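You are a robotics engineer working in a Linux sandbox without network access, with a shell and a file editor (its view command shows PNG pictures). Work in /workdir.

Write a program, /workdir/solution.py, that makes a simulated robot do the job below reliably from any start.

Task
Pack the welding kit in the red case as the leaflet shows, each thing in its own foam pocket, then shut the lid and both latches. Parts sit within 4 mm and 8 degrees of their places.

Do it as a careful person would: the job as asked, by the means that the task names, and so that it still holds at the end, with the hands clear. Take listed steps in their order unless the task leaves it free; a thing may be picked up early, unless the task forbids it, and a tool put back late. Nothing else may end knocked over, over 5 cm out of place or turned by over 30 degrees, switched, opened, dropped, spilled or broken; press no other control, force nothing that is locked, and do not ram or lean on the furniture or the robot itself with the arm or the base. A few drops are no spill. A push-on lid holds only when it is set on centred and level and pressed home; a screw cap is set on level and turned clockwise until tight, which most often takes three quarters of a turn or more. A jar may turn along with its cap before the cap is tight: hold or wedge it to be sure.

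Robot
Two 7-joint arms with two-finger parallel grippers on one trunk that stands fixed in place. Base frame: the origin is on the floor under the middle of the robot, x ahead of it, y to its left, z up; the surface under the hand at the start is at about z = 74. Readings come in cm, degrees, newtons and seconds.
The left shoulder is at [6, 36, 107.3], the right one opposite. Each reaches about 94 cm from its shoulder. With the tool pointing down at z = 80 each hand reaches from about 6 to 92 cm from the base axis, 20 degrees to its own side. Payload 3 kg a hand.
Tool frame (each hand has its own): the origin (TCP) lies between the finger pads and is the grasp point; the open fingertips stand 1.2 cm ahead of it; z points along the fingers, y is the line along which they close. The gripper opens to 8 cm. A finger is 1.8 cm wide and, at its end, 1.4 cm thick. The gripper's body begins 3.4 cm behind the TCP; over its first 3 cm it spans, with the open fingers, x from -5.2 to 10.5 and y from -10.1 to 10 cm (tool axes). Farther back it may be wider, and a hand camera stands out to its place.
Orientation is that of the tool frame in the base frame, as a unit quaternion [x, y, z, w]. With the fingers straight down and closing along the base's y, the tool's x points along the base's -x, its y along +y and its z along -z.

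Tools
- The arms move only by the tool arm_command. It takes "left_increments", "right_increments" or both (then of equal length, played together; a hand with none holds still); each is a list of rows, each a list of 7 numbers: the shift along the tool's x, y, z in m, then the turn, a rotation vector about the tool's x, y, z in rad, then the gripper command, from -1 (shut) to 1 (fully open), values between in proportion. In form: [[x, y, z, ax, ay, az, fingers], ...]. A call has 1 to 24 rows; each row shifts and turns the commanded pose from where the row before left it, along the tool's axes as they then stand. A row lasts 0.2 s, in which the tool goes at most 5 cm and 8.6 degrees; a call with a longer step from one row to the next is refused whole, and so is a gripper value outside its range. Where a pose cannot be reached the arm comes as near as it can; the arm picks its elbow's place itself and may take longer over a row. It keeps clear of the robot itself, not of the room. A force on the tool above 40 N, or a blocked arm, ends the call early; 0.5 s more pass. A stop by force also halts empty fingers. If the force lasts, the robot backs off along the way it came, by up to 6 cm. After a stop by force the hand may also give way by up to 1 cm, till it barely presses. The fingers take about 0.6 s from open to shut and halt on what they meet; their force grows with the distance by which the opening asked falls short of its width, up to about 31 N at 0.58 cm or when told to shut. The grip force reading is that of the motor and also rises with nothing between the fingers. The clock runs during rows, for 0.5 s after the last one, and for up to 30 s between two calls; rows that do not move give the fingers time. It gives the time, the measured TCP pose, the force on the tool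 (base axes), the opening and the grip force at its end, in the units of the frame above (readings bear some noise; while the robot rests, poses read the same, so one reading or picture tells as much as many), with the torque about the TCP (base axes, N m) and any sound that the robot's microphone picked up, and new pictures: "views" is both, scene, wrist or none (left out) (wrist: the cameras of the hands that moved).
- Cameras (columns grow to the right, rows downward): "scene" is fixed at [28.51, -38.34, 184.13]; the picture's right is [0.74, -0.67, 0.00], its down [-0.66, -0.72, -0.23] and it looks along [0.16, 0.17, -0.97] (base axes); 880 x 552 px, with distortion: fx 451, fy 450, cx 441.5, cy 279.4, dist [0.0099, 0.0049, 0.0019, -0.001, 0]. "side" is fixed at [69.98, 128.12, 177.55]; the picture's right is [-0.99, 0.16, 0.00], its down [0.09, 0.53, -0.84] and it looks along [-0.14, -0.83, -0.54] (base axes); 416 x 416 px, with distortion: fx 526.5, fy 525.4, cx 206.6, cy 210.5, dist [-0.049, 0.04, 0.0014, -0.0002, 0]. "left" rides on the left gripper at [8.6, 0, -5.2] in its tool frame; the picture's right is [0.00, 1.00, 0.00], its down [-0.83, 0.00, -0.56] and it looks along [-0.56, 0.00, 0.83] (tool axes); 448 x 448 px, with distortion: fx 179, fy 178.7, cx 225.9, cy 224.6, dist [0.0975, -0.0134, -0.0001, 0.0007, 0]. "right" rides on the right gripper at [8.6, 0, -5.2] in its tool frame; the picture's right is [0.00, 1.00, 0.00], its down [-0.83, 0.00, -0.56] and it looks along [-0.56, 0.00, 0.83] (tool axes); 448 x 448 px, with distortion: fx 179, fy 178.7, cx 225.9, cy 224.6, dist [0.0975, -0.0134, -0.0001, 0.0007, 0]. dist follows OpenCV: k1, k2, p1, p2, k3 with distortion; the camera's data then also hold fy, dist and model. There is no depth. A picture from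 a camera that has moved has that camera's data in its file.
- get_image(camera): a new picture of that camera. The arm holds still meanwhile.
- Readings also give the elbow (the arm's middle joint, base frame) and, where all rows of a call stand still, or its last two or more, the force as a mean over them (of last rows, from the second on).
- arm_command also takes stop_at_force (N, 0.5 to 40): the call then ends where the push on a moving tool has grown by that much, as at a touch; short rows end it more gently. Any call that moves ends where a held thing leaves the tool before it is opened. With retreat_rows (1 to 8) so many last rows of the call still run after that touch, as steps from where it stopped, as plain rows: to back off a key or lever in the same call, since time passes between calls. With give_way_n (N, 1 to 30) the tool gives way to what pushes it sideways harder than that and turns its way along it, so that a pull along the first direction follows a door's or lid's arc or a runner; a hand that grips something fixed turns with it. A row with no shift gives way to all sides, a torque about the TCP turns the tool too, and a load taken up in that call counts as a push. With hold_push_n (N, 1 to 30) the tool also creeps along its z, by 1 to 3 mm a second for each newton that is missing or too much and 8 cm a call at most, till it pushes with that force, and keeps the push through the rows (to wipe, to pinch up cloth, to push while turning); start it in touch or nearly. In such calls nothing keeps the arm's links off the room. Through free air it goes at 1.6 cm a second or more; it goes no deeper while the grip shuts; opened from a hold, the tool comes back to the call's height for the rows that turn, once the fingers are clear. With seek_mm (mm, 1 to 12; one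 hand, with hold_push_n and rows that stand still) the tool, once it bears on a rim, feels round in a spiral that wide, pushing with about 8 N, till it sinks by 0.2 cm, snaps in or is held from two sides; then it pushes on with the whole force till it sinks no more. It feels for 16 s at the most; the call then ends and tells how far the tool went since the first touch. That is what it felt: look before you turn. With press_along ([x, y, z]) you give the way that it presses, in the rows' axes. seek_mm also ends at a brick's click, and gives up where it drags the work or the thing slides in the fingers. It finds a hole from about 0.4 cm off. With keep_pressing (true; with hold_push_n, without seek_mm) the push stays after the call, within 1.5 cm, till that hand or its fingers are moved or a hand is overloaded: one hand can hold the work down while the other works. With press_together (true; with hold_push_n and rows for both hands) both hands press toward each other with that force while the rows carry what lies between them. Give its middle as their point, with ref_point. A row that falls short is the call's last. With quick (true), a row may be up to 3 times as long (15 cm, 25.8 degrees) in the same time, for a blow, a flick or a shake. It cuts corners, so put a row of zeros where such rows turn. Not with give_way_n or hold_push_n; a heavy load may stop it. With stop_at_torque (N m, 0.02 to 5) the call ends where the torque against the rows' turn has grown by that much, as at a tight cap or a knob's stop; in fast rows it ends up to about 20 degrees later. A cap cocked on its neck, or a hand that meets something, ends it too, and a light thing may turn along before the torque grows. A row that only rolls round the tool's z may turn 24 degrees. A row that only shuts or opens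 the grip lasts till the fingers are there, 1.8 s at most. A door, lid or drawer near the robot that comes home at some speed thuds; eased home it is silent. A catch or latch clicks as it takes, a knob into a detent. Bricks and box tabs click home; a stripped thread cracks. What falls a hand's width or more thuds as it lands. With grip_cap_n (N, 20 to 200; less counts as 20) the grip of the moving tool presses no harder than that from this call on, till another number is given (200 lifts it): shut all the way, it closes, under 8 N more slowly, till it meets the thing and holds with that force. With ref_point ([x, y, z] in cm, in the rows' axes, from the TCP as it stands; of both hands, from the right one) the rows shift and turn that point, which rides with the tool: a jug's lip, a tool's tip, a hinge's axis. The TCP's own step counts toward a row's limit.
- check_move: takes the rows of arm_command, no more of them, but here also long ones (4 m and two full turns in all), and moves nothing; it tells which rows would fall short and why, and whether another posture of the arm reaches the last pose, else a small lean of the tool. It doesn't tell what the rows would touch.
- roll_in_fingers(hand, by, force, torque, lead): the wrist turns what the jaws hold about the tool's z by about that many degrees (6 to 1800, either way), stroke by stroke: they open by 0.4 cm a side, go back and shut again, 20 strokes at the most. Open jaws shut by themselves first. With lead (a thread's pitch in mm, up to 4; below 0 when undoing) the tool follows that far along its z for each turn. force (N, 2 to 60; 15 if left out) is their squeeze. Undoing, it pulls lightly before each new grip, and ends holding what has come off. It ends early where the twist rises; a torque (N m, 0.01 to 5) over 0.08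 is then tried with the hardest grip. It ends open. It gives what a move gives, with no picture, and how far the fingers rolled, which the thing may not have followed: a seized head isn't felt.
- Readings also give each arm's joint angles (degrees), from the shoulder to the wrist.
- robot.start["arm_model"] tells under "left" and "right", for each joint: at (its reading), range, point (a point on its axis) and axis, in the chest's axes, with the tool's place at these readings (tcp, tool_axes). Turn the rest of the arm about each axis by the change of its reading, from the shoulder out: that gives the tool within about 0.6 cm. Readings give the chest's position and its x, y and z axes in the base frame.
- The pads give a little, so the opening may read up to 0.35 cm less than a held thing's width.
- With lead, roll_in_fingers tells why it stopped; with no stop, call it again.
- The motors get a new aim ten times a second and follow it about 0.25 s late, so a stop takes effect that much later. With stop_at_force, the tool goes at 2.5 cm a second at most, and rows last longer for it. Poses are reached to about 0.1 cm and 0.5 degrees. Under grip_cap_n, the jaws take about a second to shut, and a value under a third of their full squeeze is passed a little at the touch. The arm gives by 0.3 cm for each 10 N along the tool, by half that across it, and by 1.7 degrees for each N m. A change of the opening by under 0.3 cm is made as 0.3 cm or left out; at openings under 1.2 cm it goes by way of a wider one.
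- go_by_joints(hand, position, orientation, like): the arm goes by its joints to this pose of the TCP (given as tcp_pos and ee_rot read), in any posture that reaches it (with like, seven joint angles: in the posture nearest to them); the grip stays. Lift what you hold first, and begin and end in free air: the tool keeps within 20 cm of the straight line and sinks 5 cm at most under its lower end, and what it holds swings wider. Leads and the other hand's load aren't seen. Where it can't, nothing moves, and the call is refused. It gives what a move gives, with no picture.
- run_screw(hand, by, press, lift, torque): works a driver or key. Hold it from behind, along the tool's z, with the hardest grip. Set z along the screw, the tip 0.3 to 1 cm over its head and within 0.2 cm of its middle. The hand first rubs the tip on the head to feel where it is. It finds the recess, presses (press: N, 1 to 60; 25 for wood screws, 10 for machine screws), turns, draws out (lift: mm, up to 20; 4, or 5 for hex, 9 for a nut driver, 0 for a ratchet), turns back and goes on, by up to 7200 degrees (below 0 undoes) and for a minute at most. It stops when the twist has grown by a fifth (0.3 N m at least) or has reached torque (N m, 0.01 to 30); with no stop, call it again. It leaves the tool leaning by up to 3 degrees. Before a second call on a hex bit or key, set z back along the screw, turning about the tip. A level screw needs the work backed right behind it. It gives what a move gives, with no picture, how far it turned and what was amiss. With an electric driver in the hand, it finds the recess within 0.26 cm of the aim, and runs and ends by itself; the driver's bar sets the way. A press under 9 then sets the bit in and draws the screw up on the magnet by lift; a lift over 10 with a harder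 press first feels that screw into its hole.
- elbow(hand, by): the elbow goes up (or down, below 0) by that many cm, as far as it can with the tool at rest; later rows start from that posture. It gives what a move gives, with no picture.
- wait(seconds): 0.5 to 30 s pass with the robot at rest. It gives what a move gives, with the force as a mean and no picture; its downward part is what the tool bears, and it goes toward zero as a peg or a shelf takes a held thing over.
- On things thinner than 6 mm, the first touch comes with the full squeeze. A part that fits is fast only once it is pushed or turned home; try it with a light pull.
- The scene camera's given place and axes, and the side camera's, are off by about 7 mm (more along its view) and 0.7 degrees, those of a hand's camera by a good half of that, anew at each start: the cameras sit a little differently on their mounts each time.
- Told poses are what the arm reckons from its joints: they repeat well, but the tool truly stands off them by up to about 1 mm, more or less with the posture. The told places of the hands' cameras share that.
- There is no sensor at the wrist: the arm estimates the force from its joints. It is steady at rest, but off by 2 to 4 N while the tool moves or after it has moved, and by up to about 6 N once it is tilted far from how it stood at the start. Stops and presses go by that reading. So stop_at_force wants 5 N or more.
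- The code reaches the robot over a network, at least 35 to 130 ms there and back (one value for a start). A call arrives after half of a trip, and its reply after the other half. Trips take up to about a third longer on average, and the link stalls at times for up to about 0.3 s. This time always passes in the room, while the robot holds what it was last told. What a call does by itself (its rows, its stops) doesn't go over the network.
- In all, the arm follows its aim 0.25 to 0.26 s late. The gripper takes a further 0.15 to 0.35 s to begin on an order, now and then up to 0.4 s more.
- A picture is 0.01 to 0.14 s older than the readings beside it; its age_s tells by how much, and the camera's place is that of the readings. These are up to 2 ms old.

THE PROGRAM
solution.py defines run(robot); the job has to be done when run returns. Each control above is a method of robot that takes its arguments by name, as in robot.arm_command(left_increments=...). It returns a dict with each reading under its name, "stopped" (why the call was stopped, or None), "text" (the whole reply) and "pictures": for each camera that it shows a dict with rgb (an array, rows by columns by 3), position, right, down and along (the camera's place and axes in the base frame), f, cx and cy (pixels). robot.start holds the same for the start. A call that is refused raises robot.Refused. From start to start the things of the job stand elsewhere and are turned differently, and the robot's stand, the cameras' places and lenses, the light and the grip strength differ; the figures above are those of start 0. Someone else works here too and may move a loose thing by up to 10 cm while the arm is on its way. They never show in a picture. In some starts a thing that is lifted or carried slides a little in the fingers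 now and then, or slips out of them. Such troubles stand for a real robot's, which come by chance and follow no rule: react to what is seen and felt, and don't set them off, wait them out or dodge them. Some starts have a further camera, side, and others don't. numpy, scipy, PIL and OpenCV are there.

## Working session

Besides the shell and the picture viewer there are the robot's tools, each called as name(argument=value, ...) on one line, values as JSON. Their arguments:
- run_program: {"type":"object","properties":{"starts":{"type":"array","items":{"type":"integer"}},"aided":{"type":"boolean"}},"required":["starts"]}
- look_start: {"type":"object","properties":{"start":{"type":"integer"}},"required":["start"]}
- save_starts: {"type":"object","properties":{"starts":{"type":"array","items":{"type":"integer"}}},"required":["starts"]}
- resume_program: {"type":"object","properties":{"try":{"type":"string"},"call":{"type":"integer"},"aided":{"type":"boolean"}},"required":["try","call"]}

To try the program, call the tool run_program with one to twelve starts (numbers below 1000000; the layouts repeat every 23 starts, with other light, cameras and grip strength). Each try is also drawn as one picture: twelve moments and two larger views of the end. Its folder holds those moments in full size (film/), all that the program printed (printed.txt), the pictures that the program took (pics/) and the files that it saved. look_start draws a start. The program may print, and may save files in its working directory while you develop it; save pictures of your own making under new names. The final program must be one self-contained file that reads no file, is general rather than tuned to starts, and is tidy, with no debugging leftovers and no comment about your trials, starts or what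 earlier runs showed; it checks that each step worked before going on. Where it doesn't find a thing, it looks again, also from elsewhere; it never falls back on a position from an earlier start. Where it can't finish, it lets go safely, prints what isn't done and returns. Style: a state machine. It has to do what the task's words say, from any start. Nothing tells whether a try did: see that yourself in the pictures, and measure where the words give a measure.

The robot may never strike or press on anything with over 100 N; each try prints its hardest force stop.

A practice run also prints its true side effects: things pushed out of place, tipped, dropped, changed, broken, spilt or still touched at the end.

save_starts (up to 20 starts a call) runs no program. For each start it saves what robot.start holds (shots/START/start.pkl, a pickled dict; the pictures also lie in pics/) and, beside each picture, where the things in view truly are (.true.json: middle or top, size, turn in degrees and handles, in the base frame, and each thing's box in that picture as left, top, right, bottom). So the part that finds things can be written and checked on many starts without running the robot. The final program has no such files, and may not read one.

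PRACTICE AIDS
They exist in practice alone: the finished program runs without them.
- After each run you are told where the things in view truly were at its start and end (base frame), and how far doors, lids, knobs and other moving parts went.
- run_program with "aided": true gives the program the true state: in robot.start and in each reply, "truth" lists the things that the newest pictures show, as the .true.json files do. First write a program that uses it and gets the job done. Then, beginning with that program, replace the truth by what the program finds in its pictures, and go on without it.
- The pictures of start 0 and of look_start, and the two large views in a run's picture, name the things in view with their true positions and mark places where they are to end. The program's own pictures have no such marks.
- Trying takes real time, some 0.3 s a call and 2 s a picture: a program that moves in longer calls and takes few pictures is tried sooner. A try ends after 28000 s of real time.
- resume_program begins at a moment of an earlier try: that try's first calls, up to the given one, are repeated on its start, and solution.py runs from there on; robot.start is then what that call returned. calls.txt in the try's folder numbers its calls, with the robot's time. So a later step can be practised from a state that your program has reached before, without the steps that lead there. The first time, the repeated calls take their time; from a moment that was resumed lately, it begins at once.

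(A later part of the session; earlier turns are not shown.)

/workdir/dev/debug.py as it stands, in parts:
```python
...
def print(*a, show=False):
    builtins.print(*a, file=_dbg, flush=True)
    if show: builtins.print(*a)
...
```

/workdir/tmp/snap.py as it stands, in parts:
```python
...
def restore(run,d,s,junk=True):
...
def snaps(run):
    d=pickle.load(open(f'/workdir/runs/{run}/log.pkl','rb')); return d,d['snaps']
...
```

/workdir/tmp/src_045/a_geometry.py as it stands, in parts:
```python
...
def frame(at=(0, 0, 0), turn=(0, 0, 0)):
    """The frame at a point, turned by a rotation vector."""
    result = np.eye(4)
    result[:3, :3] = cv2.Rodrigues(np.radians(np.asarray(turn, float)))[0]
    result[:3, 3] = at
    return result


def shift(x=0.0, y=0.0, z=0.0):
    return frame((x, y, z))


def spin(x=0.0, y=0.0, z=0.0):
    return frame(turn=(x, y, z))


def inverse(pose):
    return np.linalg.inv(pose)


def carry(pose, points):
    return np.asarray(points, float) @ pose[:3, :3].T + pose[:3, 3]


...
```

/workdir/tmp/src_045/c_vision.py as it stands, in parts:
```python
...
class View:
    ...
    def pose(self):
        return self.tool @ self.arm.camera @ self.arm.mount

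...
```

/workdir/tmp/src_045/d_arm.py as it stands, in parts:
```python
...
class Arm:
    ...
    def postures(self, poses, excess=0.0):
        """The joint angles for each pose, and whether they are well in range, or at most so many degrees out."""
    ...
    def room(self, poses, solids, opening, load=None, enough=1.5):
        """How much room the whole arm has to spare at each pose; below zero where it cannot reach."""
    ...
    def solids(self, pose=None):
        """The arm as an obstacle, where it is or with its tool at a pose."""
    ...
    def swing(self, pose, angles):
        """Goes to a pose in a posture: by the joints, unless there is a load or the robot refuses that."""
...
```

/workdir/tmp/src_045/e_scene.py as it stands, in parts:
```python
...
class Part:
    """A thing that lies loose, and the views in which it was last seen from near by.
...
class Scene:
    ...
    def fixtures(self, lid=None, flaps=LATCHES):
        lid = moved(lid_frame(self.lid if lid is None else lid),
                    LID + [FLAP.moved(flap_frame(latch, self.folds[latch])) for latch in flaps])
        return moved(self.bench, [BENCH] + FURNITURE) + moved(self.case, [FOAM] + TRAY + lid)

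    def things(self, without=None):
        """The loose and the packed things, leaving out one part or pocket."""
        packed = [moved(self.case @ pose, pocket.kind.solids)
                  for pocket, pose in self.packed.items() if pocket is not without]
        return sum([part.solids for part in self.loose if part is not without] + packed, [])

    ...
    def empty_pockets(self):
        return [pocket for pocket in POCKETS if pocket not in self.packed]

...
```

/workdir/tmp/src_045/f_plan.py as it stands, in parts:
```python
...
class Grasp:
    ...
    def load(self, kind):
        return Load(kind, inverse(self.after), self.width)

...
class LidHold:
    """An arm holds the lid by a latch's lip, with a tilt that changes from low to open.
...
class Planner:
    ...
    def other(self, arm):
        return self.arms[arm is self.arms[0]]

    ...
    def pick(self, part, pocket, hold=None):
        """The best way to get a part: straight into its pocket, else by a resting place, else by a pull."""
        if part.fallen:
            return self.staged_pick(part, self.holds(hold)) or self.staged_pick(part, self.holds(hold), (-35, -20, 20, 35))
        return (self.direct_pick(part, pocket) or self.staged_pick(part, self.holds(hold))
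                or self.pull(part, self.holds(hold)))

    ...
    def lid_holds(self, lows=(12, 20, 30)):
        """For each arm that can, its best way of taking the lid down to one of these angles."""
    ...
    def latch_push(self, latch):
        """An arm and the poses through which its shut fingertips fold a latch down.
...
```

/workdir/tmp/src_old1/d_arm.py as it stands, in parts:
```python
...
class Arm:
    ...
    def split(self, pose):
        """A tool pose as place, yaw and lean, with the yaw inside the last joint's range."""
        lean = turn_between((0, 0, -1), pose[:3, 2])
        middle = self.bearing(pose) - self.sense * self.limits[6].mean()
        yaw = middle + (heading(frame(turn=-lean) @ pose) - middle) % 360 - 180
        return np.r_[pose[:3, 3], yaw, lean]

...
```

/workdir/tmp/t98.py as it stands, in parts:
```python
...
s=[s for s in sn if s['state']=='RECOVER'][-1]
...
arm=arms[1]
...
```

run_program(starts=[277,278,281,282,283,284,285,286,288,289,292,296], aided=false)

```text
start 277: the program ran to its end; ended at 1498 s after 774 calls; force stops 0; side effects: none; picture: runs/045_start277/film.png
truly, at the start (base frame, cm): finished welder with tied flex middle [51.2, -54.1, 76.9], turned -179.0 degrees; small cup die middle [39.2, 5.1, 75.5], turned -100.0 degrees; small nose die middle [45.3, 25.3, 75.7], turned -116.0 degrees; medium cup die middle [80.4, -8.3, 75.6], turned 89.0 degrees; medium nose die middle [39.4, -11.1, 75.8], turned 161.0 degrees; large cup die middle [54.5, 22.0, 75.7], turned -88.0 degrees; large nose die middle [38.2, -22.7, 75.9], turned 95.0 degrees; die bolt middle [53.4, 4.8, 75.6], turned -126.0 degrees; die bolt middle [45.7, 14.8, 75.6], turned -59.0 degrees; die bolt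 middle [63.6, 13.9, 75.6], turned 100.0 degrees; white trial coupler middle [39.5, 14.8, 75.7], turned 151.0 degrees; white trial coupler middle [48.2, 8.6, 75.7], turned -121.0 degrees; blue stand foot middle [65.3, 25.1, 75.1], turned -167.0 degrees; blue stand foot middle [82.8, -27.9, 75.1], turned 106.0 degrees; yellow tape measure middle [46.0, -43.1, 75.3], turned -81.0 degrees; pipe marker middle [60.8, -42.9, 74.7], turned -101.0 degrees
truly, at the end (base frame, cm): finished welder with tied flex middle [62.0, -15.7, 77.5], turned -90.0 degrees; small cup die middle [53.3, -3.4, 76.1], turned -40.0 degrees; small nose die middle [47.9, -3.4, 76.3], turned -116.0 degrees; medium cup die middle [53.3, -8.7, 76.2], turned 29.0 degrees; medium nose die middle [47.9, -8.7, 76.4], turned 161.0 degrees; large cup die middle [53.3, -14.8, 76.3], turned -58.0 degrees; large nose die middle [47.9, -14.7, 76.5], turned 95.0 degrees; die bolt middle [58.8, -32.0, 76.2], turned -127.0 degrees; die bolt middle [58.5, -36.3, 76.2], turned -149.0 degrees; die bolt middle [58.7, -34.2, 76.2], turned 160.0 degrees; white trial coupler middle [59.5, -7.0, 76.3], turned 61.0 degrees; white trial coupler middle [59.5, -3.2, 76.3], turned 149.0 degrees; blue stand foot middle [54.5, -27.5, 76.3], turned 90.0 degrees; yellow tape measure middle [64.1, -34.1, 76.3], turned -90.0 degrees; pipe marker middle [50.8, -20.1, 76.2], turned -90.0 degrees; orange die key middle [51.1, -30.3, 76.2], turned -91.0 degrees
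The kit is packed, the lid shut and both latches closed.

start 278: the program ran to its end; ended at 1971 s after 977 calls; force stops 0; side effects: none; picture: runs/045_start278/film.png
truly, at the start (base frame, cm): finished welder with tied flex middle [55.2, -55.6, 76.9], turned 179.0 degrees; small cup die middle [38.2, -18.2, 75.5], turned 31.0 degrees; small nose die middle [75.1, 14.6, 75.7], turned -23.0 degrees; medium cup die middle [37.9, 2.4, 75.6], turned -168.0 degrees; medium nose die middle [60.5, 9.0, 75.8], turned 83.0 degrees; large cup die middle [71.5, 4.9, 75.7], turned -94.0 degrees; large nose die middle [38.1, -6.9, 75.9], turned -48.0 degrees; die bolt middle [45.5, 31.6, 75.6], turned -35.0 degrees; die bolt middle [69.8, 25.3, 75.6], turned 35.0 degrees; die bolt middle [63.5, 3.9, 75.6], turned 122.0 degrees; white trial coupler middle [62.7, 20.6, 75.7], turned -71.0 degrees; white trial coupler middle [55.1, 18.1, 75.7], turned 62.0 degrees; blue stand foot middle [46.1, 10.5, 75.1], turned -60.0 degrees; blue stand foot middle [74.3, -9.5, 75.1], turned 63.0 degrees; yellow tape measure middle [42.0, -44.8, 75.3], turned -60.0 degrees; pipe marker middle [61.3, -45.8, 74.7], turned -70.0 degrees
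truly, at the end (base frame, cm): finished welder with tied flex middle [62.1, -15.7, 77.5], turned -90.0 degrees; small cup die middle [53.3, -3.3, 76.1], turned 92.0 degrees; small nose die middle [48.0, -3.3, 76.3], turned -23.0 degrees; medium cup die middle [53.4, -8.6, 76.2], turned -168.0 degrees; medium nose die middle [48.0, -8.6, 76.4], turned 34.0 degrees; large cup die middle [53.4, -14.7, 76.3], turned -49.0 degrees; large nose die middle [47.9, -14.7, 76.5], turned -48.0 degrees; die bolt middle [58.8, -36.3, 76.2], turned -113.0 degrees; die bolt middle [58.9, -31.9, 76.2], turned -55.0 degrees; die bolt middle [58.8, -34.1, 76.2], turned 62.0 degrees; white trial coupler middle [59.5, -3.1, 76.3], turned -161.0 degrees; white trial coupler middle [59.5, -6.9, 76.3], turned -14.0 degrees; blue stand foot middle [54.7, -27.4, 76.3], turned -90.0 degrees; blue stand foot middle [47.8, -27.5, 76.3], turned -90.0 degrees; yellow tape measure middle [64.2, -34.0, 76.3], turned -91.0 degrees; pipe marker middle [51.0, -20.1, 76.2], turned -90.0 degrees
PICK: the medium nose die has slipped out of the fingers
INSERT: the coupler has slipped out of the fingers
INSERT: the stand foot has slipped out of the fingers
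The kit is packed, the lid shut and both latches closed.

start 281: the program ran to its end; ended at 1505 s after 783 calls; force stops 0; side effects: none; picture: runs/045_start281/film.png
truly, at the start (base frame, cm): finished welder with tied flex middle [42.9, -43.0, 76.9], turned 180.0 degrees; small cup die middle [28.3, 4.0, 75.5], turned -32.0 degrees; small nose die middle [35.2, 16.5, 75.7], turned -155.0 degrees; medium cup die middle [52.2, 24.0, 75.6], turned 24.0 degrees; medium nose die middle [53.9, 17.0, 75.8], turned 155.0 degrees; large cup die middle [39.7, 23.1, 75.7], turned -109.0 degrees; large nose die middle [68.6, 26.1, 75.9], turned 161.0 degrees; die bolt middle [30.6, 28.1, 75.6], turned -33.0 degrees; die bolt middle [36.9, 37.6, 75.6], turned -172.0 degrees; die bolt middle [30.5, 19.5, 75.6], turned 98.0 degrees; white trial coupler middle [61.8, 24.0, 75.7], turned 60.0 degrees; white trial coupler middle [42.5, 13.7, 75.7], turned -9.0 degrees; blue stand foot middle [65.9, 8.5, 75.1], turned -6.0 degrees; blue stand foot middle [49.2, 30.3, 75.1], turned -162.0 degrees; yellow tape measure middle [30.3, -33.3, 75.3], turned 71.0 degrees; orange die key middle [65.6, -39.7, 74.8], turned 98.0 degrees
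truly, at the end (base frame, cm): finished welder with tied flex middle [52.1, -5.6, 77.5], turned -90.0 degrees; small cup die middle [43.3, 6.7, 76.1], turned 27.0 degrees; small nose die middle [37.9, 6.7, 76.3], turned -155.0 degrees; medium cup die middle [43.4, 1.4, 76.2], turned -5.0 degrees; medium nose die middle [37.9, 1.4, 76.4], turned 155.0 degrees; large cup die middle [43.3, -4.7, 76.3], turned -139.0 degrees; large nose die middle [37.9, -4.6, 76.5], turned 80.0 degrees; die bolt middle [48.7, -26.2, 76.2], turned -123.0 degrees; die bolt middle [48.9, -23.9, 76.2], turned 129.0 degrees; die bolt middle [48.7, -21.7, 76.2], turned 98.0 degrees; white trial coupler middle [49.5, 3.1, 76.3], turned -29.0 degrees; white trial coupler middle [49.5, 6.9, 76.3], turned -159.0 degrees; blue stand foot middle [44.6, -17.4, 76.3], turned -90.0 degrees; blue stand foot middle [37.8, -17.4, 76.3], turned 90.0 degrees; yellow tape measure middle [54.2, -24.0, 76.3], turned -91.0 degrees; pipe marker middle [41.0, -10.1, 76.2], turned -90.0 degrees
The kit is packed, the lid shut and both latches closed.

start 282: the program ran to its end; ended at 1660 s after 835 calls; force stops 0; side effects: none; picture: runs/045_start282/film.png
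truly, at the start (base frame, cm): finished welder with tied flex middle [52.2, -43.5, 76.9], turned -177.0 degrees; small cup die middle [40.0, -14.7, 75.5], turned -63.0 degrees; small nose die middle [40.4, 22.7, 75.7], turned -150.0 degrees; medium cup die middle [37.8, 29.8, 75.6], turned 29.0 degrees; medium nose die middle [39.6, 15.5, 75.8], turned 173.0 degrees; large cup die middle [47.2, 23.6, 75.7], turned 165.0 degrees; large nose die middle [55.4, 19.5, 75.9], turned 44.0 degrees; die bolt middle [40.4, 3.6, 75.6], turned 152.0 degrees; die bolt middle [50.0, 34.4, 75.6], turned -14.0 degrees; die bolt middle [43.4, 35.2, 75.6], turned -22.0 degrees; white trial coupler middle [67.8, 20.8, 75.7], turned 17.0 degrees; white trial coupler middle [62.0, 31.9, 75.7], turned -173.0 degrees; blue stand foot middle [76.0, 4.8, 75.1], turned 175.0 degrees; blue stand foot middle [81.6, 23.2, 75.1], turned 7.0 degrees; yellow tape measure middle [38.6, -29.1, 75.3], turned 163.0 degrees; pipe marker middle [52.0, -31.2, 74.7], turned 92.0 degrees
truly, at the end (base frame, cm): finished welder with tied flex middle [62.1, -5.6, 77.5], turned -90.0 degrees; small cup die middle [53.3, 6.8, 76.1], turned -123.0 degrees; small nose die middle [48.0, 6.8, 76.3], turned -150.0 degrees; medium cup die middle [53.3, 1.5, 76.2], turned 28.0 degrees; medium nose die middle [48.0, 1.4, 76.4], turned 173.0 degrees; large cup die middle [53.4, -4.7, 76.3], turned 150.0 degrees; large nose die middle [47.9, -4.6, 76.5], turned 44.0 degrees; die bolt middle [58.7, -26.3, 76.2], turned -104.0 degrees; die bolt middle [58.6, -24.0, 76.2], turned -82.0 degrees; white trial coupler middle [59.5, 7.0, 76.3], turned -58.0 degrees; white trial coupler middle [59.5, 3.2, 76.3], turned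 107.0 degrees; blue stand foot middle [54.6, -17.3, 76.3], turned -90.0 degrees; blue stand foot middle [47.7, -17.4, 76.3], turned -90.0 degrees; yellow tape measure middle [64.1, -23.9, 76.3], turned -90.0 degrees; pipe marker middle [51.0, -10.0, 76.2], turned -90.0 degrees; orange die key middle [51.1, -20.2, 76.2], turned -90.0 degrees
PICK: the fingers closed to 0.0 cm on the coupler
The kit is packed, the lid shut and both latches closed.

start 283: the program ran to its end; ended at 1797 s after 826 calls; force stops 0; side effects: none; picture: runs/045_start283/film.png
truly, at the start (base frame, cm): finished welder with tied flex middle [54.2, -43.8, 76.9], turned 169.0 degrees; small cup die middle [40.2, 13.9, 75.5], turned -103.0 degrees; small nose die middle [46.9, 32.9, 75.7], turned -173.0 degrees; medium cup die middle [54.4, 29.4, 75.6], turned 123.0 degrees; medium nose die middle [49.2, 22.9, 75.8], turned -80.0 degrees; large nose die middle [50.5, 15.8, 75.9], turned -59.0 degrees; die bolt middle [30.5, 15.7, 75.6], turned -13.0 degrees; die bolt middle [57.8, 12.6, 75.6], turned 167.0 degrees; die bolt middle [41.9, 32.4, 75.6], turned 68.0 degrees; white trial coupler middle [69.9, 22.3, 75.7], turned -95.0 degrees; white trial coupler middle [30.1, 33.2, 75.7], turned 66.0 degrees; blue stand foot middle [56.7, 40.0, 75.1], turned -77.0 degrees; blue stand foot middle [59.8, 18.3, 75.1], turned 163.0 degrees; yellow tape measure middle [33.8, -38.9, 75.3], turned -141.0 degrees; pipe marker middle [81.1, -18.4, 74.7], turned -16.0 degrees; orange die key middle [66.6, -17.2, 74.8], turned 133.0 degrees
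truly, at the end (base frame, cm): finished welder with tied flex middle [52.1, -5.6, 77.5], turned -90.0 degrees; small cup die middle [43.2, 6.6, 76.1], turned -88.0 degrees; small nose die middle [37.8, 6.6, 76.3], turned -172.0 degrees; medium cup die middle [43.2, 1.3, 76.2], turned 93.0 degrees; medium nose die middle [37.8, 1.3, 76.4], turned -80.0 degrees; large cup die middle [43.3, -4.8, 76.3], turned -111.0 degrees; large nose die middle [37.8, -4.7, 76.5], turned -59.0 degrees; die bolt middle [48.8, -22.0, 76.2], turned -13.0 degrees; die bolt middle [48.8, -24.0, 76.2], turned 8.0 degrees; white trial coupler middle [49.4, 6.9, 76.3], turned -155.0 degrees; white trial coupler middle [49.5, 3.1, 76.3], turned 157.0 degrees; blue stand foot middle [37.7, -17.5, 76.3], turned -90.0 degrees; blue stand foot middle [44.6, -17.4, 76.3], turned -90.0 degrees; yellow tape measure middle [54.1, -24.0, 76.3], turned -90.0 degrees; pipe marker middle [40.9, -10.1, 76.2], turned -89.0 degrees; orange die key middle [41.2, -20.3, 76.2], turned -89.0 degrees
truly, parts that move: right latch of the red case turns from 0 (shut) to 80 (open) degrees: 75 at the start, 66 to 75 on the way, 66 at the end; lid of the red case turns from 0 (shut) to 105 (open) degrees: 105 at the start, 105 to 105 on the way, 105 at the end; left latch of the red case turns from 0 (shut) to 80 (open) degrees: 75 at the start, 72 to 75 on the way, 72 at the end
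The kit is packed, the lid shut and both latches closed.

start 284: the program ran to its end; ended at 1381 s after 688 calls; force stops 0; side effects: none; picture: runs/045_start284/film.png
truly, at the start (base frame, cm): finished welder with tied flex middle [51.8, -55.3, 76.9], turned -178.0 degrees; small cup die middle [42.3, 25.8, 75.5], turned -58.0 degrees; small nose die middle [69.4, 14.1, 75.7], turned -49.0 degrees; medium cup die middle [73.6, 3.3, 75.6], turned 148.0 degrees; medium nose die middle [51.3, 26.0, 75.8], turned -63.0 degrees; large cup die middle [50.0, 6.7, 75.7], turned 155.0 degrees; large nose die middle [61.5, 21.5, 75.9], turned 141.0 degrees; die bolt middle [40.1, -14.6, 75.6], turned -79.0 degrees; die bolt middle [39.8, 9.9, 75.6], turned 19.0 degrees; die bolt middle [40.0, -10.4, 75.6], turned 42.0 degrees; white trial coupler middle [71.3, 21.8, 75.7], turned -149.0 degrees; white trial coupler middle [63.1, 14.6, 75.7], turned 78.0 degrees; blue stand foot middle [79.1, 11.1, 75.1], turned -143.0 degrees; blue stand foot middle [59.5, 5.5, 75.1], turned -153.0 degrees; yellow tape measure middle [43.1, -43.3, 75.3], turned -87.0 degrees; pipe marker middle [53.3, -43.6, 74.7], turned -65.0 degrees
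truly, at the end (base frame, cm): finished welder with tied flex middle [62.1, -15.7, 77.5], turned -90.0 degrees; small cup die middle [53.3, -3.2, 76.1], turned -118.0 degrees; small nose die middle [47.9, -3.3, 76.3], turned -49.0 degrees; medium cup die middle [53.3, -8.5, 76.2], turned 14.0 degrees; medium nose die middle [47.9, -8.5, 76.4], turned -63.0 degrees; large cup die middle [53.3, -14.6, 76.3], turned -175.0 degrees; large nose die middle [47.9, -14.7, 76.5], turned 141.0 degrees; die bolt middle [58.8, -36.2, 76.2], turned -154.0 degrees; die bolt middle [58.8, -31.9, 76.2], turned 20.0 degrees; die bolt middle [58.7, -34.0, 76.2], turned -18.0 degrees; white trial coupler middle [59.5, -3.2, 76.3], turned -119.0 degrees; white trial coupler middle [59.5, -6.9, 76.3], turned 3.0 degrees; blue stand foot middle [54.6, -27.4, 76.3], turned 90.0 degrees; blue stand foot middle [47.8, -27.3, 76.3], turned 90.0 degrees; yellow tape measure middle [64.2, -34.0, 76.3], turned -90.0 degrees; pipe marker middle [50.9, -20.0, 76.2], turned -90.0 degrees
The kit is packed, the lid shut and both latches closed.

start 285: the program ran to its end; ended at 1433 s after 746 calls; force stops 0; side effects: none; picture: runs/045_start285/film.png
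truly, at the start (base frame, cm): finished welder with tied flex middle [66.5, -50.1, 76.9], turned -5.0 degrees; small cup die middle [31.0, 11.8, 75.5], turned -10.0 degrees; small nose die middle [55.1, 15.6, 75.7], turned 11.0 degrees; medium cup die middle [45.0, 30.0, 75.6], turned -124.0 degrees; medium nose die middle [24.4, 8.4, 75.8], turned -164.0 degrees; large cup die middle [47.1, 18.5, 75.7], turned 119.0 degrees; large nose die middle [37.9, 10.7, 75.9], turned 149.0 degrees; die bolt middle [37.5, 30.8, 75.6], turned -8.0 degrees; die bolt middle [38.6, 19.1, 75.6], turned 86.0 degrees; die bolt middle [50.8, 27.1, 75.6], turned 129.0 degrees; white trial coupler middle [40.6, 23.7, 75.7], turned -74.0 degrees; white trial coupler middle [25.0, 31.6, 75.7], turned 44.0 degrees; blue stand foot middle [62.0, 30.0, 75.1], turned 105.0 degrees; blue stand foot middle [64.8, 8.5, 75.1], turned 122.0 degrees; yellow tape measure middle [34.4, -48.5, 75.3], turned 147.0 degrees; pipe marker middle [38.8, -40.1, 74.7], turned 74.0 degrees
truly, at the end (base frame, cm): finished welder with tied flex middle [47.1, -10.6, 77.5], turned -90.0 degrees; small cup die middle [38.4, 1.7, 76.1], turned -71.0 degrees; small nose die middle [32.9, 1.8, 76.3], turned 40.0 degrees; medium cup die middle [38.3, -3.5, 76.2], turned -94.0 degrees; medium nose die middle [32.9, -3.5, 76.4], turned -164.0 degrees; large cup die middle [38.3, -9.6, 76.3], turned 149.0 degrees; large nose die middle [33.0, -9.6, 76.5], turned 148.0 degrees; die bolt middle [43.8, -29.1, 76.3], turned -56.0 degrees; die bolt middle [43.8, -26.8, 76.2], turned 86.0 degrees; die bolt middle [43.6, -31.3, 76.2], turned 54.0 degrees; white trial coupler middle [44.5, 1.9, 76.3], turned -15.0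 degrees; white trial coupler middle [44.5, -1.8, 76.3], turned 134.0 degrees; blue stand foot middle [39.6, -22.4, 76.3], turned 90.0 degrees; blue stand foot middle [32.8, -22.3, 76.3], turned 90.0 degrees; yellow tape measure middle [49.1, -28.9, 76.3], turned -90.0 degrees; pipe marker middle [35.9, -15.0, 76.2], turned -90.0 degrees
The kit is packed, the lid shut and both latches closed.

start 286: the program ran to its end; ended at 1781 s after 877 calls; force stops 0; side effects: none; picture: runs/045_start286/film.png
truly, at the start (base frame, cm): finished welder with tied flex middle [53.0, -39.5, 76.9], turned -161.0 degrees; small cup die middle [61.9, 16.6, 75.5], turned 166.0 degrees; small nose die middle [38.2, 11.3, 75.7], turned 155.0 degrees; medium cup die middle [42.6, 35.6, 75.6], turned -133.0 degrees; medium nose die middle [73.8, 9.4, 75.8], turned 26.0 degrees; large cup die middle [55.5, 21.7, 75.7], turned 79.0 degrees; large nose die middle [58.1, 29.2, 75.9], turned 138.0 degrees; die bolt middle [55.8, 15.8, 75.6], turned -58.0 degrees; die bolt middle [70.1, 20.8, 75.6], turned 36.0 degrees; die bolt middle [44.7, 41.0, 75.6], turned -173.0 degrees; white trial coupler middle [40.0, 28.8, 75.7], turned 13.0 degrees; white trial coupler middle [71.7, 32.2, 75.7], turned 149.0 degrees; blue stand foot middle [82.6, 6.1, 75.1], turned -28.0 degrees; blue stand foot middle [41.4, 22.1, 75.1], turned -14.0 degrees; yellow tape measure middle [77.6, -42.6, 75.3], turned 117.0 degrees; pipe marker middle [84.7, -25.4, 74.7], turned -125.0 degrees
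truly, at the end (base frame, cm): finished welder with tied flex middle [62.0, -5.7, 77.5], turned -90.0 degrees; small cup die middle [53.3, 6.6, 76.1], turned 106.0 degrees; small nose die middle [47.8, 6.6, 76.3], turned 155.0 degrees; medium cup die middle [53.2, 1.4, 76.2], turned -163.0 degrees; medium nose die middle [47.8, 1.3, 76.4], turned -108.0 degrees; large cup die middle [53.3, -4.7, 76.3], turned 79.0 degrees; large nose die middle [47.9, -4.7, 76.5], turned 138.0 degrees; die bolt middle [58.6, -22.0, 76.2], turned 66.0 degrees; white trial coupler middle [59.5, 3.0, 76.3], turned -77.0 degrees; white trial coupler middle [59.4, 6.9, 76.3], turned 180.0 degrees; blue stand foot middle [54.6, -17.5, 76.3], turned -90.0 degrees; blue stand foot middle [47.8, -17.4, 76.3], turned -90.0 degrees; yellow tape measure middle [64.2, -24.0, 76.3], turned -91.0 degrees; pipe marker middle [50.9, -10.1, 76.2], turned 90.0 degrees; orange die key middle [51.1, -20.3, 76.2], turned -90.0 degrees
PICK: the marker has slipped out of the fingers
PICK: the stand foot has slipped out of the fingers
The kit is packed, the lid shut and both latches closed.

start 288: the program ran to its end; ended at 1575 s after 782 calls; force stops 0; side effects: none; picture: runs/045_start288/film.png
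truly, at the start (base frame, cm): finished welder with tied flex middle [47.9, -45.1, 76.9], turned 177.0 degrees; small cup die middle [46.1, 17.6, 75.5], turned -43.0 degrees; small nose die middle [46.6, 26.8, 75.7], turned -76.0 degrees; medium cup die middle [65.9, 2.7, 75.6], turned -102.0 degrees; medium nose die middle [29.5, 14.8, 75.8], turned -57.0 degrees; large cup die middle [28.2, -3.0, 75.7], turned -119.0 degrees; large nose die middle [29.5, 22.9, 75.9], turned -77.0 degrees; die bolt middle [39.8, 15.6, 75.6], turned -143.0 degrees; die bolt middle [51.1, 26.7, 75.6], turned -108.0 degrees; die bolt middle [29.2, 33.2, 75.6], turned 171.0 degrees; white trial coupler middle [68.3, 37.3, 75.7], turned -166.0 degrees; white trial coupler middle [54.0, 34.5, 75.7], turned 6.0 degrees; blue stand foot middle [54.6, 19.6, 75.1], turned 117.0 degrees; blue stand foot middle [63.2, 27.4, 75.1], turned -97.0 degrees; yellow tape measure middle [28.9, -25.0, 75.3], turned -111.0 degrees; pipe marker middle [55.5, -32.8, 74.7], turned -103.0 degrees
truly, at the end (base frame, cm): finished welder with tied flex middle [52.2, -5.7, 77.5], turned -90.0 degrees; small cup die middle [43.5, 6.7, 76.1], turned -96.0 degrees; small nose die middle [38.0, 6.7, 76.3], turned -76.0 degrees; medium cup die middle [43.4, 1.4, 76.2], turned 18.0 degrees; medium nose die middle [38.0, 1.4, 76.4], turned -57.0 degrees; large cup die middle [43.4, -4.8, 76.3], turned -89.0 degrees; large nose die middle [38.0, -4.7, 76.5], turned -77.0 degrees; die bolt middle [48.8, -22.1, 76.2], turned -143.0 degrees; die bolt middle [48.7, -24.2, 76.2], turned -167.0 degrees; die bolt middle [48.7, -26.2, 76.2], turned -129.0 degrees; white trial coupler middle [49.6, 3.1, 76.3], turned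 -151.0 degrees; white trial coupler middle [49.7, 6.8, 76.3], turned 66.0 degrees; blue stand foot middle [44.7, -17.4, 76.3], turned 90.0 degrees; blue stand foot middle [37.8, -17.4, 76.3], turned 90.0 degrees; yellow tape measure middle [54.1, -24.1, 76.3], turned -90.0 degrees; pipe marker middle [41.0, -10.2, 76.2], turned -90.0 degrees
PICK: the small cup die has slipped out of the fingers
PICK: the stand foot has slipped out of the fingers
The kit is packed, the lid shut and both latches closed.

start 289: the program ran to its end; ended at 2667 s after 1173 calls; force stops 0; side effects: none; picture: runs/045_start289/film.png
truly, at the start (base frame, cm): finished welder with tied flex middle [48.9, -65.1, 76.9], turned -177.0 degrees; small cup die middle [75.8, -10.5, 75.5], turned -20.0 degrees; small nose die middle [29.7, -26.2, 75.7], turned 5.0 degrees; medium cup die middle [32.8, -4.3, 75.6], turned -84.0 degrees; medium nose die middle [48.5, 7.7, 75.8], turned 152.0 degrees; large cup die middle [41.3, 15.8, 75.7], turned -170.0 degrees; large nose die middle [76.4, 1.0, 75.9], turned 70.0 degrees; die bolt middle [42.1, 4.8, 75.6], turned 133.0 degrees; die bolt middle [41.7, -5.5, 75.6], turned 20.0 degrees; die bolt middle [28.3, 4.8, 75.6], turned 25.0 degrees; white trial coupler middle [66.5, -6.0, 75.7], turned 158.0 degrees; white trial coupler middle [67.9, 5.3, 75.7], turned -48.0 degrees; blue stand foot middle [52.2, -1.9, 75.1], turned -131.0 degrees; blue stand foot middle [74.2, -28.1, 75.1], turned 59.0 degrees; yellow tape measure middle [42.4, -54.5, 75.3], turned -101.0 degrees; pipe marker middle [72.4, -43.7, 74.7], turned -161.0 degrees
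truly, at the end (base frame, cm): finished welder with tied flex middle [52.3, -25.7, 77.5], turned -90.0 degrees; small cup die middle [43.5, -13.4, 76.1], turned -95.0 degrees; small nose die middle [38.1, -13.3, 76.3], turned 6.0 degrees; medium cup die middle [43.5, -18.6, 76.2], turned -54.0 degrees; medium nose die middle [38.1, -18.7, 76.4], turned 115.0 degrees; large cup die middle [43.5, -24.7, 76.3], turned -140.0 degrees; large nose die middle [38.2, -24.8, 76.5], turned 167.0 degrees; die bolt middle [49.0, -44.1, 76.2], turned -167.0 degrees; die bolt middle [48.9, -41.9, 76.2], turned 20.0 degrees; die bolt middle [48.9, -46.4, 76.2], turned 117.0 degrees; white trial coupler middle [49.7, -13.2, 76.3], turned -53.0 degrees; white trial coupler middle [49.7, -16.9, 76.3], turned -138.0 degrees; blue stand foot middle [44.8, -37.3, 76.3], turned 90.0 degrees; blue stand foot middle [78.7, -25.5, 75.1], turned 58.0 degrees; yellow tape measure middle [54.3, -44.1, 76.3], turned -92.0 degrees; pipe marker middle [41.0, -30.0, 76.2], turned -90.0 degrees
CALIBRATE: the left camera's pictures do not agree
PICK: the medium nose die has slipped out of the fingers
Not done: pack the stand foot, pack the key, shut the lid, close a latch, close a latch

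start 292: the program ran to its end; ended at 1444 s after 718 calls; force stops 1, the hardest at 40 N; side effects: none; picture: runs/045_start292/film.png
truly, at the start (base frame, cm): finished welder with tied flex middle [48.7, -48.2, 76.9], turned 172.0 degrees; small cup die middle [33.2, -0.5, 75.5], turned 132.0 degrees; small nose die middle [41.3, 11.6, 75.7], turned -124.0 degrees; medium cup die middle [60.0, 9.4, 75.6], turned -60.0 degrees; medium nose die middle [33.0, -8.1, 75.8], turned 80.0 degrees; large cup die middle [55.4, 21.3, 75.7], turned 109.0 degrees; large nose die middle [49.4, 10.4, 75.9], turned 47.0 degrees; die bolt middle [41.2, 31.8, 75.6], turned -146.0 degrees; die bolt middle [63.0, 18.9, 75.6], turned -94.0 degrees; die bolt middle [69.5, 26.5, 75.6], turned -25.0 degrees; white trial coupler middle [36.0, 15.7, 75.7], turned -93.0 degrees; white trial coupler middle [60.2, 28.3, 75.7], turned -79.0 degrees; blue stand foot middle [79.1, 1.6, 75.1], turned 130.0 degrees; blue stand foot middle [73.5, 17.8, 75.1], turned 97.0 degrees; yellow tape measure middle [33.4, -30.7, 75.3], turned 167.0 degrees; pipe marker middle [73.3, -29.3, 74.7], turned -57.0 degrees
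truly, at the end (base frame, cm): finished welder with tied flex middle [57.1, -10.7, 77.5], turned -90.0 degrees; small cup die middle [48.2, 1.7, 76.1], turned 73.0 degrees; small nose die middle [42.8, 1.6, 76.3], turned -123.0 degrees; medium cup die middle [48.3, -3.7, 76.2], turned -30.0 degrees; medium nose die middle [42.8, -3.7, 76.4], turned 80.0 degrees; large cup die middle [48.3, -9.8, 76.3], turned 109.0 degrees; large nose die middle [42.8, -9.7, 76.5], turned 47.0 degrees; die bolt middle [53.7, -26.8, 76.2], turned -146.0 degrees; die bolt middle [53.8, -31.4, 76.2], turned 176.0 degrees; die bolt middle [53.7, -29.1, 76.2], turned -131.0 degrees; white trial coupler middle [54.4, 1.9, 76.3], turned 177.0 degrees; white trial coupler middle [54.4, -1.9, 76.3], turned -168.0 degrees; blue stand foot middle [49.5, -22.5, 76.3], turned 90.0 degrees; blue stand foot middle [42.7, -22.4, 76.3], turned 90.0 degrees; yellow tape measure middle [59.1, -29.1, 76.3], turned -91.0 degrees; pipe marker middle [45.9, -15.2, 76.2], turned -90.0 degrees
The kit is packed, the lid shut and both latches closed.

start 296: the program ran to its end; ended at 1891 s after 1000 calls; force stops 1, the hardest at 40 N; side effects: none; picture: runs/045_start296/film.png
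truly, at the start (base frame, cm): finished welder with tied flex middle [37.6, -69.6, 76.9], turned 180.0 degrees; small cup die middle [39.1, -9.3, 75.5], turned 16.0 degrees; small nose die middle [39.8, 11.0, 75.7], turned 77.0 degrees; medium cup die middle [62.6, -18.2, 75.6], turned 80.0 degrees; medium nose die middle [33.3, -4.0, 75.8], turned -79.0 degrees; large cup die middle [43.0, -0.8, 75.7], turned 146.0 degrees; large nose die middle [21.5, 4.3, 75.9], turned 72.0 degrees; die bolt middle [27.2, -11.1, 75.6], turned -123.0 degrees; die bolt middle [24.3, -36.0, 75.6], turned -66.0 degrees; die bolt middle [28.2, -1.3, 75.6], turned 139.0 degrees; white trial coupler middle [22.9, -15.1, 75.7], turned -114.0 degrees; white trial coupler middle [56.0, 0.7, 75.7], turned -25.0 degrees; blue stand foot middle [67.1, -3.5, 75.1], turned -113.0 degrees; blue stand foot middle [62.5, -27.5, 75.1], turned -148.0 degrees; yellow tape measure middle [23.5, -50.1, 75.3], turned 8.0 degrees; pipe marker middle [66.5, -46.4, 74.7], turned -20.0 degrees
truly, at the end (base frame, cm): finished welder with tied flex middle [47.3, -30.7, 77.5], turned -89.0 degrees; small cup die middle [38.3, -18.5, 76.1], turned -42.0 degrees; small nose die middle [32.9, -18.7, 76.3], turned 79.0 degrees; medium cup die middle [38.4, -23.9, 76.2], turned -173.0 degrees; medium nose die middle [33.0, -24.0, 76.4], turned -78.0 degrees; large cup die middle [38.6, -30.0, 76.3], turned 148.0 degrees; large nose die middle [33.2, -30.1, 76.5], turned 73.0 degrees; die bolt middle [44.4, -49.2, 76.2], turned 179.0 degrees; die bolt middle [44.6, -51.6, 76.3], turned 99.0 degrees; die bolt middle [44.4, -47.0, 76.2], turned 141.0 degrees; white trial coupler middle [44.6, -22.1, 76.3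], turned 157.0 degrees; white trial coupler middle [44.5, -18.2, 76.3], turned -113.0 degrees; blue stand foot middle [33.3, -42.9, 76.3], turned 91.0 degrees; blue stand foot middle [40.1, -42.7, 76.3], turned -89.0 degrees; yellow tape measure middle [49.8, -49.1, 76.3], turned -87.0 degrees; pipe marker middle [36.3, -35.5, 76.2], turned -88.0 degrees
truly, parts that move: lid of the red case turns from 0 (shut) to 105 (open) degrees: 105 at the start, 105 to 105 on the way, 105 at the end; left latch of the red case turns from 0 (shut) to 80 (open) degrees: 75 at the start, 64.1 to 80 on the way, 64.1 at the end; right latch of the red case turns from 0 (shut) to 80 (open) degrees: 75 at the start, 64.4 to 80 on the way, 64.4 at the end
SHUT: no arm can take the lid all the way down
SHUT: no arm can take the lid all the way down
SHUT: no arm can take the lid all the way down
SHUT: no arm can take the lid all the way down
Not done: shut the lid, close a latch, close a latch
```

```bash
cd /workdir; cmp solution.py tmp/clean_045.py && echo same; ls runs/045_start289 runs/045_start289/pics | head -20; ls runs/045_start289/pics | wc -l; ls runs/045_start296/film; grep -n -i "stop\|force" runs/045_start296/calls.txt | head
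```

```text
same
runs/045_start289:
calls.txt
film
film.png
pics
printed.txt
solution.py

runs/045_start289/pics:
000_left.json
000_left.png
000_right.json
000_right.png
000_scene.json
000_scene.png
000_side.json
000_side.png
005_right.json
005_right.png
009_right.json
490
00_0s.png
01_59s.png
02_106s.png
03_183s.png
04_292s.png
05_450s.png
06_689s.png
07_899s.png
08_1114s.png
09_1302s.png
10_1602s.png
11_1891s.png
```

```bash
cd /workdir/tmp; cat > t148.py <<'E'
from snap import *
d,ss=snaps('044_start273'); s=ss[3]
for dx,dy,yaw in ((0,0,0),(.2,-.3,1.5),(.3,-.4,2),(0,-.5,0),(-.5,0,0),(0,0,-2),(-1,-1,3),(1,1,-3),(-1,1,0)):
    sc,arms,pl=restore('044_start273',d,s); sc.loose=[p for p in sc.loose if p.kind is S.BLOCK]; sc.lid=S.LID_OPEN
    sc.case=S.shift(dx,dy)@sc.bench@S.spin(z=yaw)
    hs=pl.lid_holds((0,)); l=[]
    sc.lid=0
    for la in S.LATCHES:
        try: l.append(pl.latch_push(la)[0].side)
        except S.NoWay: l.append('NO')
    print(dx,dy,yaw,[(h.arm.side,h.latch,h.tilts) for h in hs],l,flush=True)
E
timeout 200 python3 t148.py; sed -n 25,52p ../src/b_models.py
```

```text
0 0 0 [('left', 11.0, (0, -25))] ['right', 'left']
0.2 -0.3 1.5 [] ['right', 'left']
0.3 -0.4 2 [] ['right', 'left']
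0 -0.5 0 [('left', 11.0, (0, -25))] ['right', 'left']
-0.5 0 0 [('left', 11.0, (0, -25))] ['right', 'left']
0 0 -2 [('left', 11.0, (0, -25))] ['right', 'left']
-1 -1 3 [] ['right', 'left']
1 1 -3 [('left', 11.0, (0, -25))] ['right', 'left']
-1 1 0 [('left', 11.0, (0, -10))] ['right', 'left']
FOAM_TOP = BENCH_HEIGHT + FOAM_HEIGHT
RIM = 1.0
HINGE = (12.0, 0.0, RIM)
LID_OPEN = 105.0
LATCHES = (-11.0, 11.0)


def walls(z0, z1):
    return [box(-11.7, -11.3, -19.2, 19.2, z0, z1), box(11.3, 11.7, -19.2, 19.2, z0, z1),
            box(-11.7, 11.7, -19.2, -18.8, z0, z1), box(-11.7, 11.7, 18.8, 19.2, z0, z1)]


FOAM = box(-11.3, 11.3, -18.8, 18.8, -FOAM_HEIGHT, 0, "foam")
POCKET_FLOOR = box(-11.3, 11.3, -18.8, 18.8, -FOAM_HEIGHT, -1.6)
SUNK_FOAM = box(-11.3, 11.3, -18.8, 18.8, -FOAM_HEIGHT, -0.15)
TRAY = walls(-FOAM_HEIGHT, RIM) + [box(-13.2, -11.7, -5.2, 5.2, -1.2, 0.2)]
LID = walls(RIM, 4.8) + [box(-11.7, 11.7, -19.2, 19.2, 4.4, 4.8)]
KEEPERS = [box(-12.3, -11.7, latch - 1.4, latch + 1.4, 0.1, 0.8) for latch in LATCHES]
FLAP = box(-4.5, 1.1, -1.5, 1.5, -0.9, 0.3)

BENCH = box(-21.6, 47.6, -45.7, 150, -6, -FOAM_HEIGHT)
STAND = [box(26.35, 47.6, -26, 26, 16.05, 18), box(26.35, 47.6, -26, -24.2, -FOAM_HEIGHT, 18),
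         box(26.35, 47.6, 24.2, 26, -FOAM_HEIGHT, 18)]
LEAFLET = [box(0, 3, -22.5, 21, 0, 31).moved(shift(26.4, 0, 18.2) @ spin(y=31)), box(35, 47.6, -22.5, 21, 18, 31)]
FURNITURE = STAND + LEAFLET + [box(-60, 50, -56, -45.7, -20, 100), box(47.6, 58, -50, 150, -20, 100),
                     box(14, 47.6, 49, 66, -FOAM_HEIGHT, 5.5), box(13, 47.6, 64, 110, -FOAM_HEIGHT, 9),
                     box(24, 47.6, 60, 110, 9, 45)]
```

```bash
cd /workdir/tmp; cat > t149.py <<'E'
from snap import *
d,ss=snaps('044_start273'); s=ss[3]
for dx,dy,yaw in ((.2,-.3,1.5),(-1,-1,3),(.5,-1,5)):
    sc,arms,pl=restore('044_start273',d,s); sc.loose=[p for p in sc.loose if p.kind is S.BLOCK]; sc.lid=S.LID_OPEN
    sc.case=S.shift(dx,dy)@sc.bench@S.spin(z=yaw); out=[]
    for arm,latch in ((arms[1],11.),(arms[1],-11.),(arms[0],-11.),(arms[0],11.)):
      others=sc.things()+pl.other(arm).solids(pl.other(arm).parking)
      for t0 in (0,-7,7,-15,15,22,30):
        for t1 in (-10,-18,-25,-32,-40):
            h=S.LidHold(arm,latch,(t0,t1),0); st=h.swing(105,0,0,25)+h.swing(0,105,0,25)[1:]; P=[h.pose(sc.case,*x) for x in st]
            ar=[P[e]@S.shift(z=-4) for e in (0,-1)]; q,ok=arm.postures(P+ar)
            if ok.all():
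                r=[arm.room(p,sc.fixtures(a,[])+others,5)[0] for p,(a,_) in zip(P,st)]; out.append(f"{arm.side[0]}{latch:.0f}({t0},{t1}):{min(r):.1f}@{np.argmin(r)}")
            elif (t0,t1)==(0,-25): out.append(f"[{arm.side[0]}{latch:.0f} bad{np.flatnonzero(~ok)} {q[np.flatnonzero(~ok)[0]].round()}]")
    print(dx,dy,yaw,' '.join(out),flush=True)
E
cat > t150.py <<'E'
from snap import *
import time
d,ss=snaps('044_start266'); s=[s for s in ss if len(s['packed'])==15 and s['state']=='CHOOSE'][0]
sc,arms,pl=restore('044_start266',d,s); sc.loose=[p for p in sc.loose if p.kind is not S.FOOT]
p=S.Part(S.FOOT,S.frame((78.7,-25.5,74),(0,0,58))); sc.loose.append(p); print(S.carry(S.inverse(sc.bench),p.pose[:3,3]),flush=True); t=time.time()
k=pl.pick(p,sc.empty_pockets()[0]); print(k and (k.arm.side,k.pull),time.time()-t)
E
(OMP_NUM_THREADS=1 timeout 60 python3 t149.py > o0.txt 2>&1 & OMP_NUM_THREADS=1 timeout 60 python3 t150.py > o1.txt 2>&1 &
python3 - <<'E'
import glob,json,cv2,numpy as np
L=[]
for f in sorted(glob.glob('/workdir/runs/045_start289/pics/*.json'),key=lambda f:int(f.split('/')[-1].split('_')[0])):
    j=json.load(open(f)); p=np.array(j['position']); dd=np.array([78.7,-25.5,75])-p
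    if 'scene' not in f and 'side' not in f and np.linalg.norm(dd)<30 and dd@j['along']/np.linalg.norm(dd)>.7 and p[0]>55: L.append(f)
print([f.split('/')[-1][:-5] for f in L])
S=[L[i] for i in np.linspace(0,len(L)-1,6).astype(int)]; ims=[]
for f in S:
    im=cv2.imread(f[:-4]+'png'); cv2.putText(im,f.split('/')[-1],(5,20),0,.6,(0,255,255),2); ims.append(im)
cv2.imwrite('/workdir/tmp/m.png',np.vstack([np.hstack(ims[:3]),np.hstack(ims[3:])]))
E
wait); cat o0.txt o1.txt; grep -n "class TopView" -A32 ../src/c_vision.py
```

```text
['165_left', '307_right', '316_right', '324_right', '326_right', '333_right', '335_right', '337_right', '339_right', '925_right', '929_right', '937_right', '942_right', '950_right', '952_right', '978_right', '990_right', '999_right', '1001_right', '1020_right', '1022_right', '1025_right', '1033_right', '1042_right', '1044_right', '1062_right', '1064_right', '1067_right', '1074_right', '1082_right', '1084_right', '1109_right', '1117_right', '1125_right', '1127_right', '1152_right', '1168_right', '1176_right', '1178_right', '1195_right', '1197_right', '1200_right', '1208_right', '1216_right', '1218_right']
0.2 -0.3 1.5 l11(0,-18):0.1@5 l11(0,-25):0.1@5 l11(0,-32):0.1@5 l11(0,-40):0.1@5 l11(-7,-18):0.2@5 l11(-7,-25):0.2@5 l11(-7,-32):0.2@5 l11(-7,-40):0.2@5 l11(7,-18):-0.7@5 l11(7,-25):-0.7@5 l11(7,-32):-0.7@5 l11(7,-40):-0.7@5 l11(-15,-18):-2.6@5 l11(-15,-25):-2.6@5 l11(-15,-32):-2.6@5 l11(-15,-40):-2.6@5 l11(15,-18):-0.6@5 l11(15,-25):-0.6@5 l11(15,-32):-0.6@5 l11(15,-40):-0.6@5 l11(22,-18):-0.4@5 l11(22,-25):-0.4@5 l11(22,-32):-0.4@5 l11(22,-40):-0.4@5 l11(30,-18):-0.4@6 l11(30,-25):-0.4@6 l11(30,-32):-0.4@6 l11(30,-40):-0.4@6 [l-11 bad[ 0  1  2  3  4  5  6  7  8  9 10 11 12] [ 60. 104.  -3.  10. -20. 122.  47.]] [r-11 bad[3 4 5 6 7] [-19. -42.  -0.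 173.   2.  46. -22.]] r-11(30,-10):-0.4@6 r-11(30,-18):-0.4@6 r-11(30,-25):-0.4@6 r-11(30,-32):-0.4@6 r-11(30,-40):-0.4@6 [r11 bad[3 4 5 6 7] [ 25. -41.   0. 172.  -2.  45.  25.]] r11(30,-10):-0.4@6 r11(30,-18):-0.4@6 r11(30,-25):-0.4@6 r11(30,-32):-0.4@6 r11(30,-40):-0.4@6
-1 -1 3 l11(0,-18):-1.1@5 l11(0,-25):-1.1@5 l11(0,-32):-1.1@5 l11(0,-40):-1.1@5 l11(-7,-18):-1.7@5 l11(-7,-25):-1.7@5 l11(-7,-32):-1.7@5 l11(-7,-40):-1.7@5 l11(7,-18):-2.0@5 l11(7,-25):-2.0@5 l11(7,-32):-2.0@5 l11(7,-40):-2.0@5 l11(-15,-18):-2.7@6 l11(-15,-25):-2.7@6 l11(-15,-32):-2.7@6 l11(-15,-40):-2.7@6 l11(15,-18):-2.0@5 l11(15,-25):-2.0@5 l11(15,-32):-2.0@5 l11(15,-40):-2.0@5 l11(22,-18):-0.4@5 l11(22,-25):-0.4@5 l11(22,-32):-0.4@5 l11(22,-40):-0.4@5 l11(30,-18):-0.4@6 l11(30,-25):-0.4@6 l11(30,-32):-0.4@6 l11(30,-40):-0.4@6 [l-11 bad[ 0  1  2  3  4  5  6  7  8  9 10 11 12] [ 60. 103.  -3.  10. -21. 123.  49.]] [r-11 bad[3 4 5 6 7] [-22. -44.  -0. 174.   2.  46. -26.]] r-11(30,-10):-0.4@6 r-11(30,-18):-0.4@6 r-11(30,-25):-0.4@6 r-11(30,-32):-0.4@6 r-11(30,-40):-0.4@6 [r11 bad[3 4 5 6 7] [ 25. -46.   0. 175.  -2.  47.  23.]] r11(30,-10):-0.4@6 r11(30,-18):-0.4@6 r11(30,-25):-0.4@6 r11(30,-32):-0.4@6 r11(30,-40):-0.4@6
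0.5 -1 5 l11(0,-18):-1.5@5 l11(0,-25):-1.5@5 l11(0,-32):-1.5@5 l11(0,-40):-1.5@5 l11(-7,-18):-1.2@5 l11(-7,-25):-1.2@5 l11(-7,-32):-1.2@5 l11(-7,-40):-1.2@5 l11(7,-18):-2.1@5 l11(7,-25):-2.1@5 l11(7,-32):-2.1@5 l11(7,-40):-2.1@5 l11(-15,-18):-2.2@6 l11(-15,-25):-2.2@6 l11(-15,-32):-2.2@6 l11(-15,-40):-2.2@6 l11(15,-18):-1.7@5 l11(15,-25):-1.7@5 l11(15,-32):-1.7@5 l11(15,-40):-1.7@5 l11(22,-18):-0.4@5 l11(22,-25):-0.4@5 l11(22,-32):-0.4@5 l11(22,-40):-0.4@5 l11(30,-18):-0.4@6 l11(30,-25):-0.4@6 l11(30,-32):-0.4@6 l11(30,-40):-0.4@6 [l-11 bad[ 0  1  2  3  4  5  6  7  8  9 10 11 12] [ 59. 105.  -3.  10. -21. 124.  50.]] [r-11 bad[4 5 6 7] [-26. -32.   0. 182.  -0.  30. -31.]] r-11(22,-10):-0.4@5 r-11(22,-18):-0.4@5 r-11(22,-25):-0.4@5 r-11(22,-32):-0.4@5 r-11(22,-40):-0.4@5 r-11(30,-10):-0.4@6 r-11(30,-18):-0.4@6 r-11(30,-25):-0.4@6 r-11(30,-32):-0.4@6 r-11(30,-40):-0.4@6 [r11 bad[3 4 5 6 7] [ 23. -43.   0. 174.  -2.  46.  19.]] r11(30,-10):-0.4@6 r11(30,-18):-0.4@6 r11(30,-25):-0.4@6 r11(30,-32):-0.4@6 r11(30,-40):-0.4@6
[32.2  3.6 -2.2]
('right', array([-2.9, -2.7,  0. ])) 20.783716440200806
192:class TopView:
193-    """The views merged into one picture from above, sharp at a height over the bench."""
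194-
195-    CELL = 0.2
196-
197-    def __init__(self, views, bench, height, solids):
198-        xs, ys = np.arange(-21.2, 46, self.CELL), np.arange(-45, 58, self.CELL)
199-        points = plane_points(bench, xs, ys, height - FOAM_HEIGHT)
200-        total, weights = np.zeros(points.shape), np.full(points.shape[:2], 1e-12)
201-        for view in views:
202-            far = np.linalg.norm(view.eye - points, axis=-1)
203-            steep = (view.eye[2] - points[..., 2]) / far
204-            seen = (steep > 0.45) & (far < 42)
205-            seen[seen] = view.sees(points[seen], solids)
206-            weight = seen * steep ** 10 / far ** 2
207-            total += weight[..., None] * view.sample(view.project(points))
208-            weights += weight
209-        self.points, self.seen, self.yaw = points, weights > 1e-9, heading(bench)
210-        closest = ndimage.distance_transform_edt(~self.seen, return_distances=False, return_indices=True)
211-        shades = np.log(np.maximum(total / weights[..., None], 0) + 0.1)[tuple(closest)].astype(np.float32)
212-        self.light = shades.mean(-1)
213-        self.tint = (shades - self.light[..., None]) @ np.exp(np.radians([0, 120, 240]) * 1j)
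214-
215-    def showing(self, colour):
216-        """How strongly each cell shows a colour."""
217-        if colour in HUES:
218-            hue, spread_of_hue = HUES[colour]
219-            off = np.angle(self.tint * np.exp(-1j * np.radians(hue)), deg=True)
220-            return np.minimum(np.abs(self.tint), 0.7) * np.exp(-(off / spread_of_hue) ** 2)
221-        return self.light * (-1 if colour in ("dark", "hole") else 1) - 0.5 * np.abs(self.tint)
222-
223-    def match(self, kind, yaw):
224-        """How well the kind's colours match at each cell, with its frame over that cell and turned by yaw."""
```

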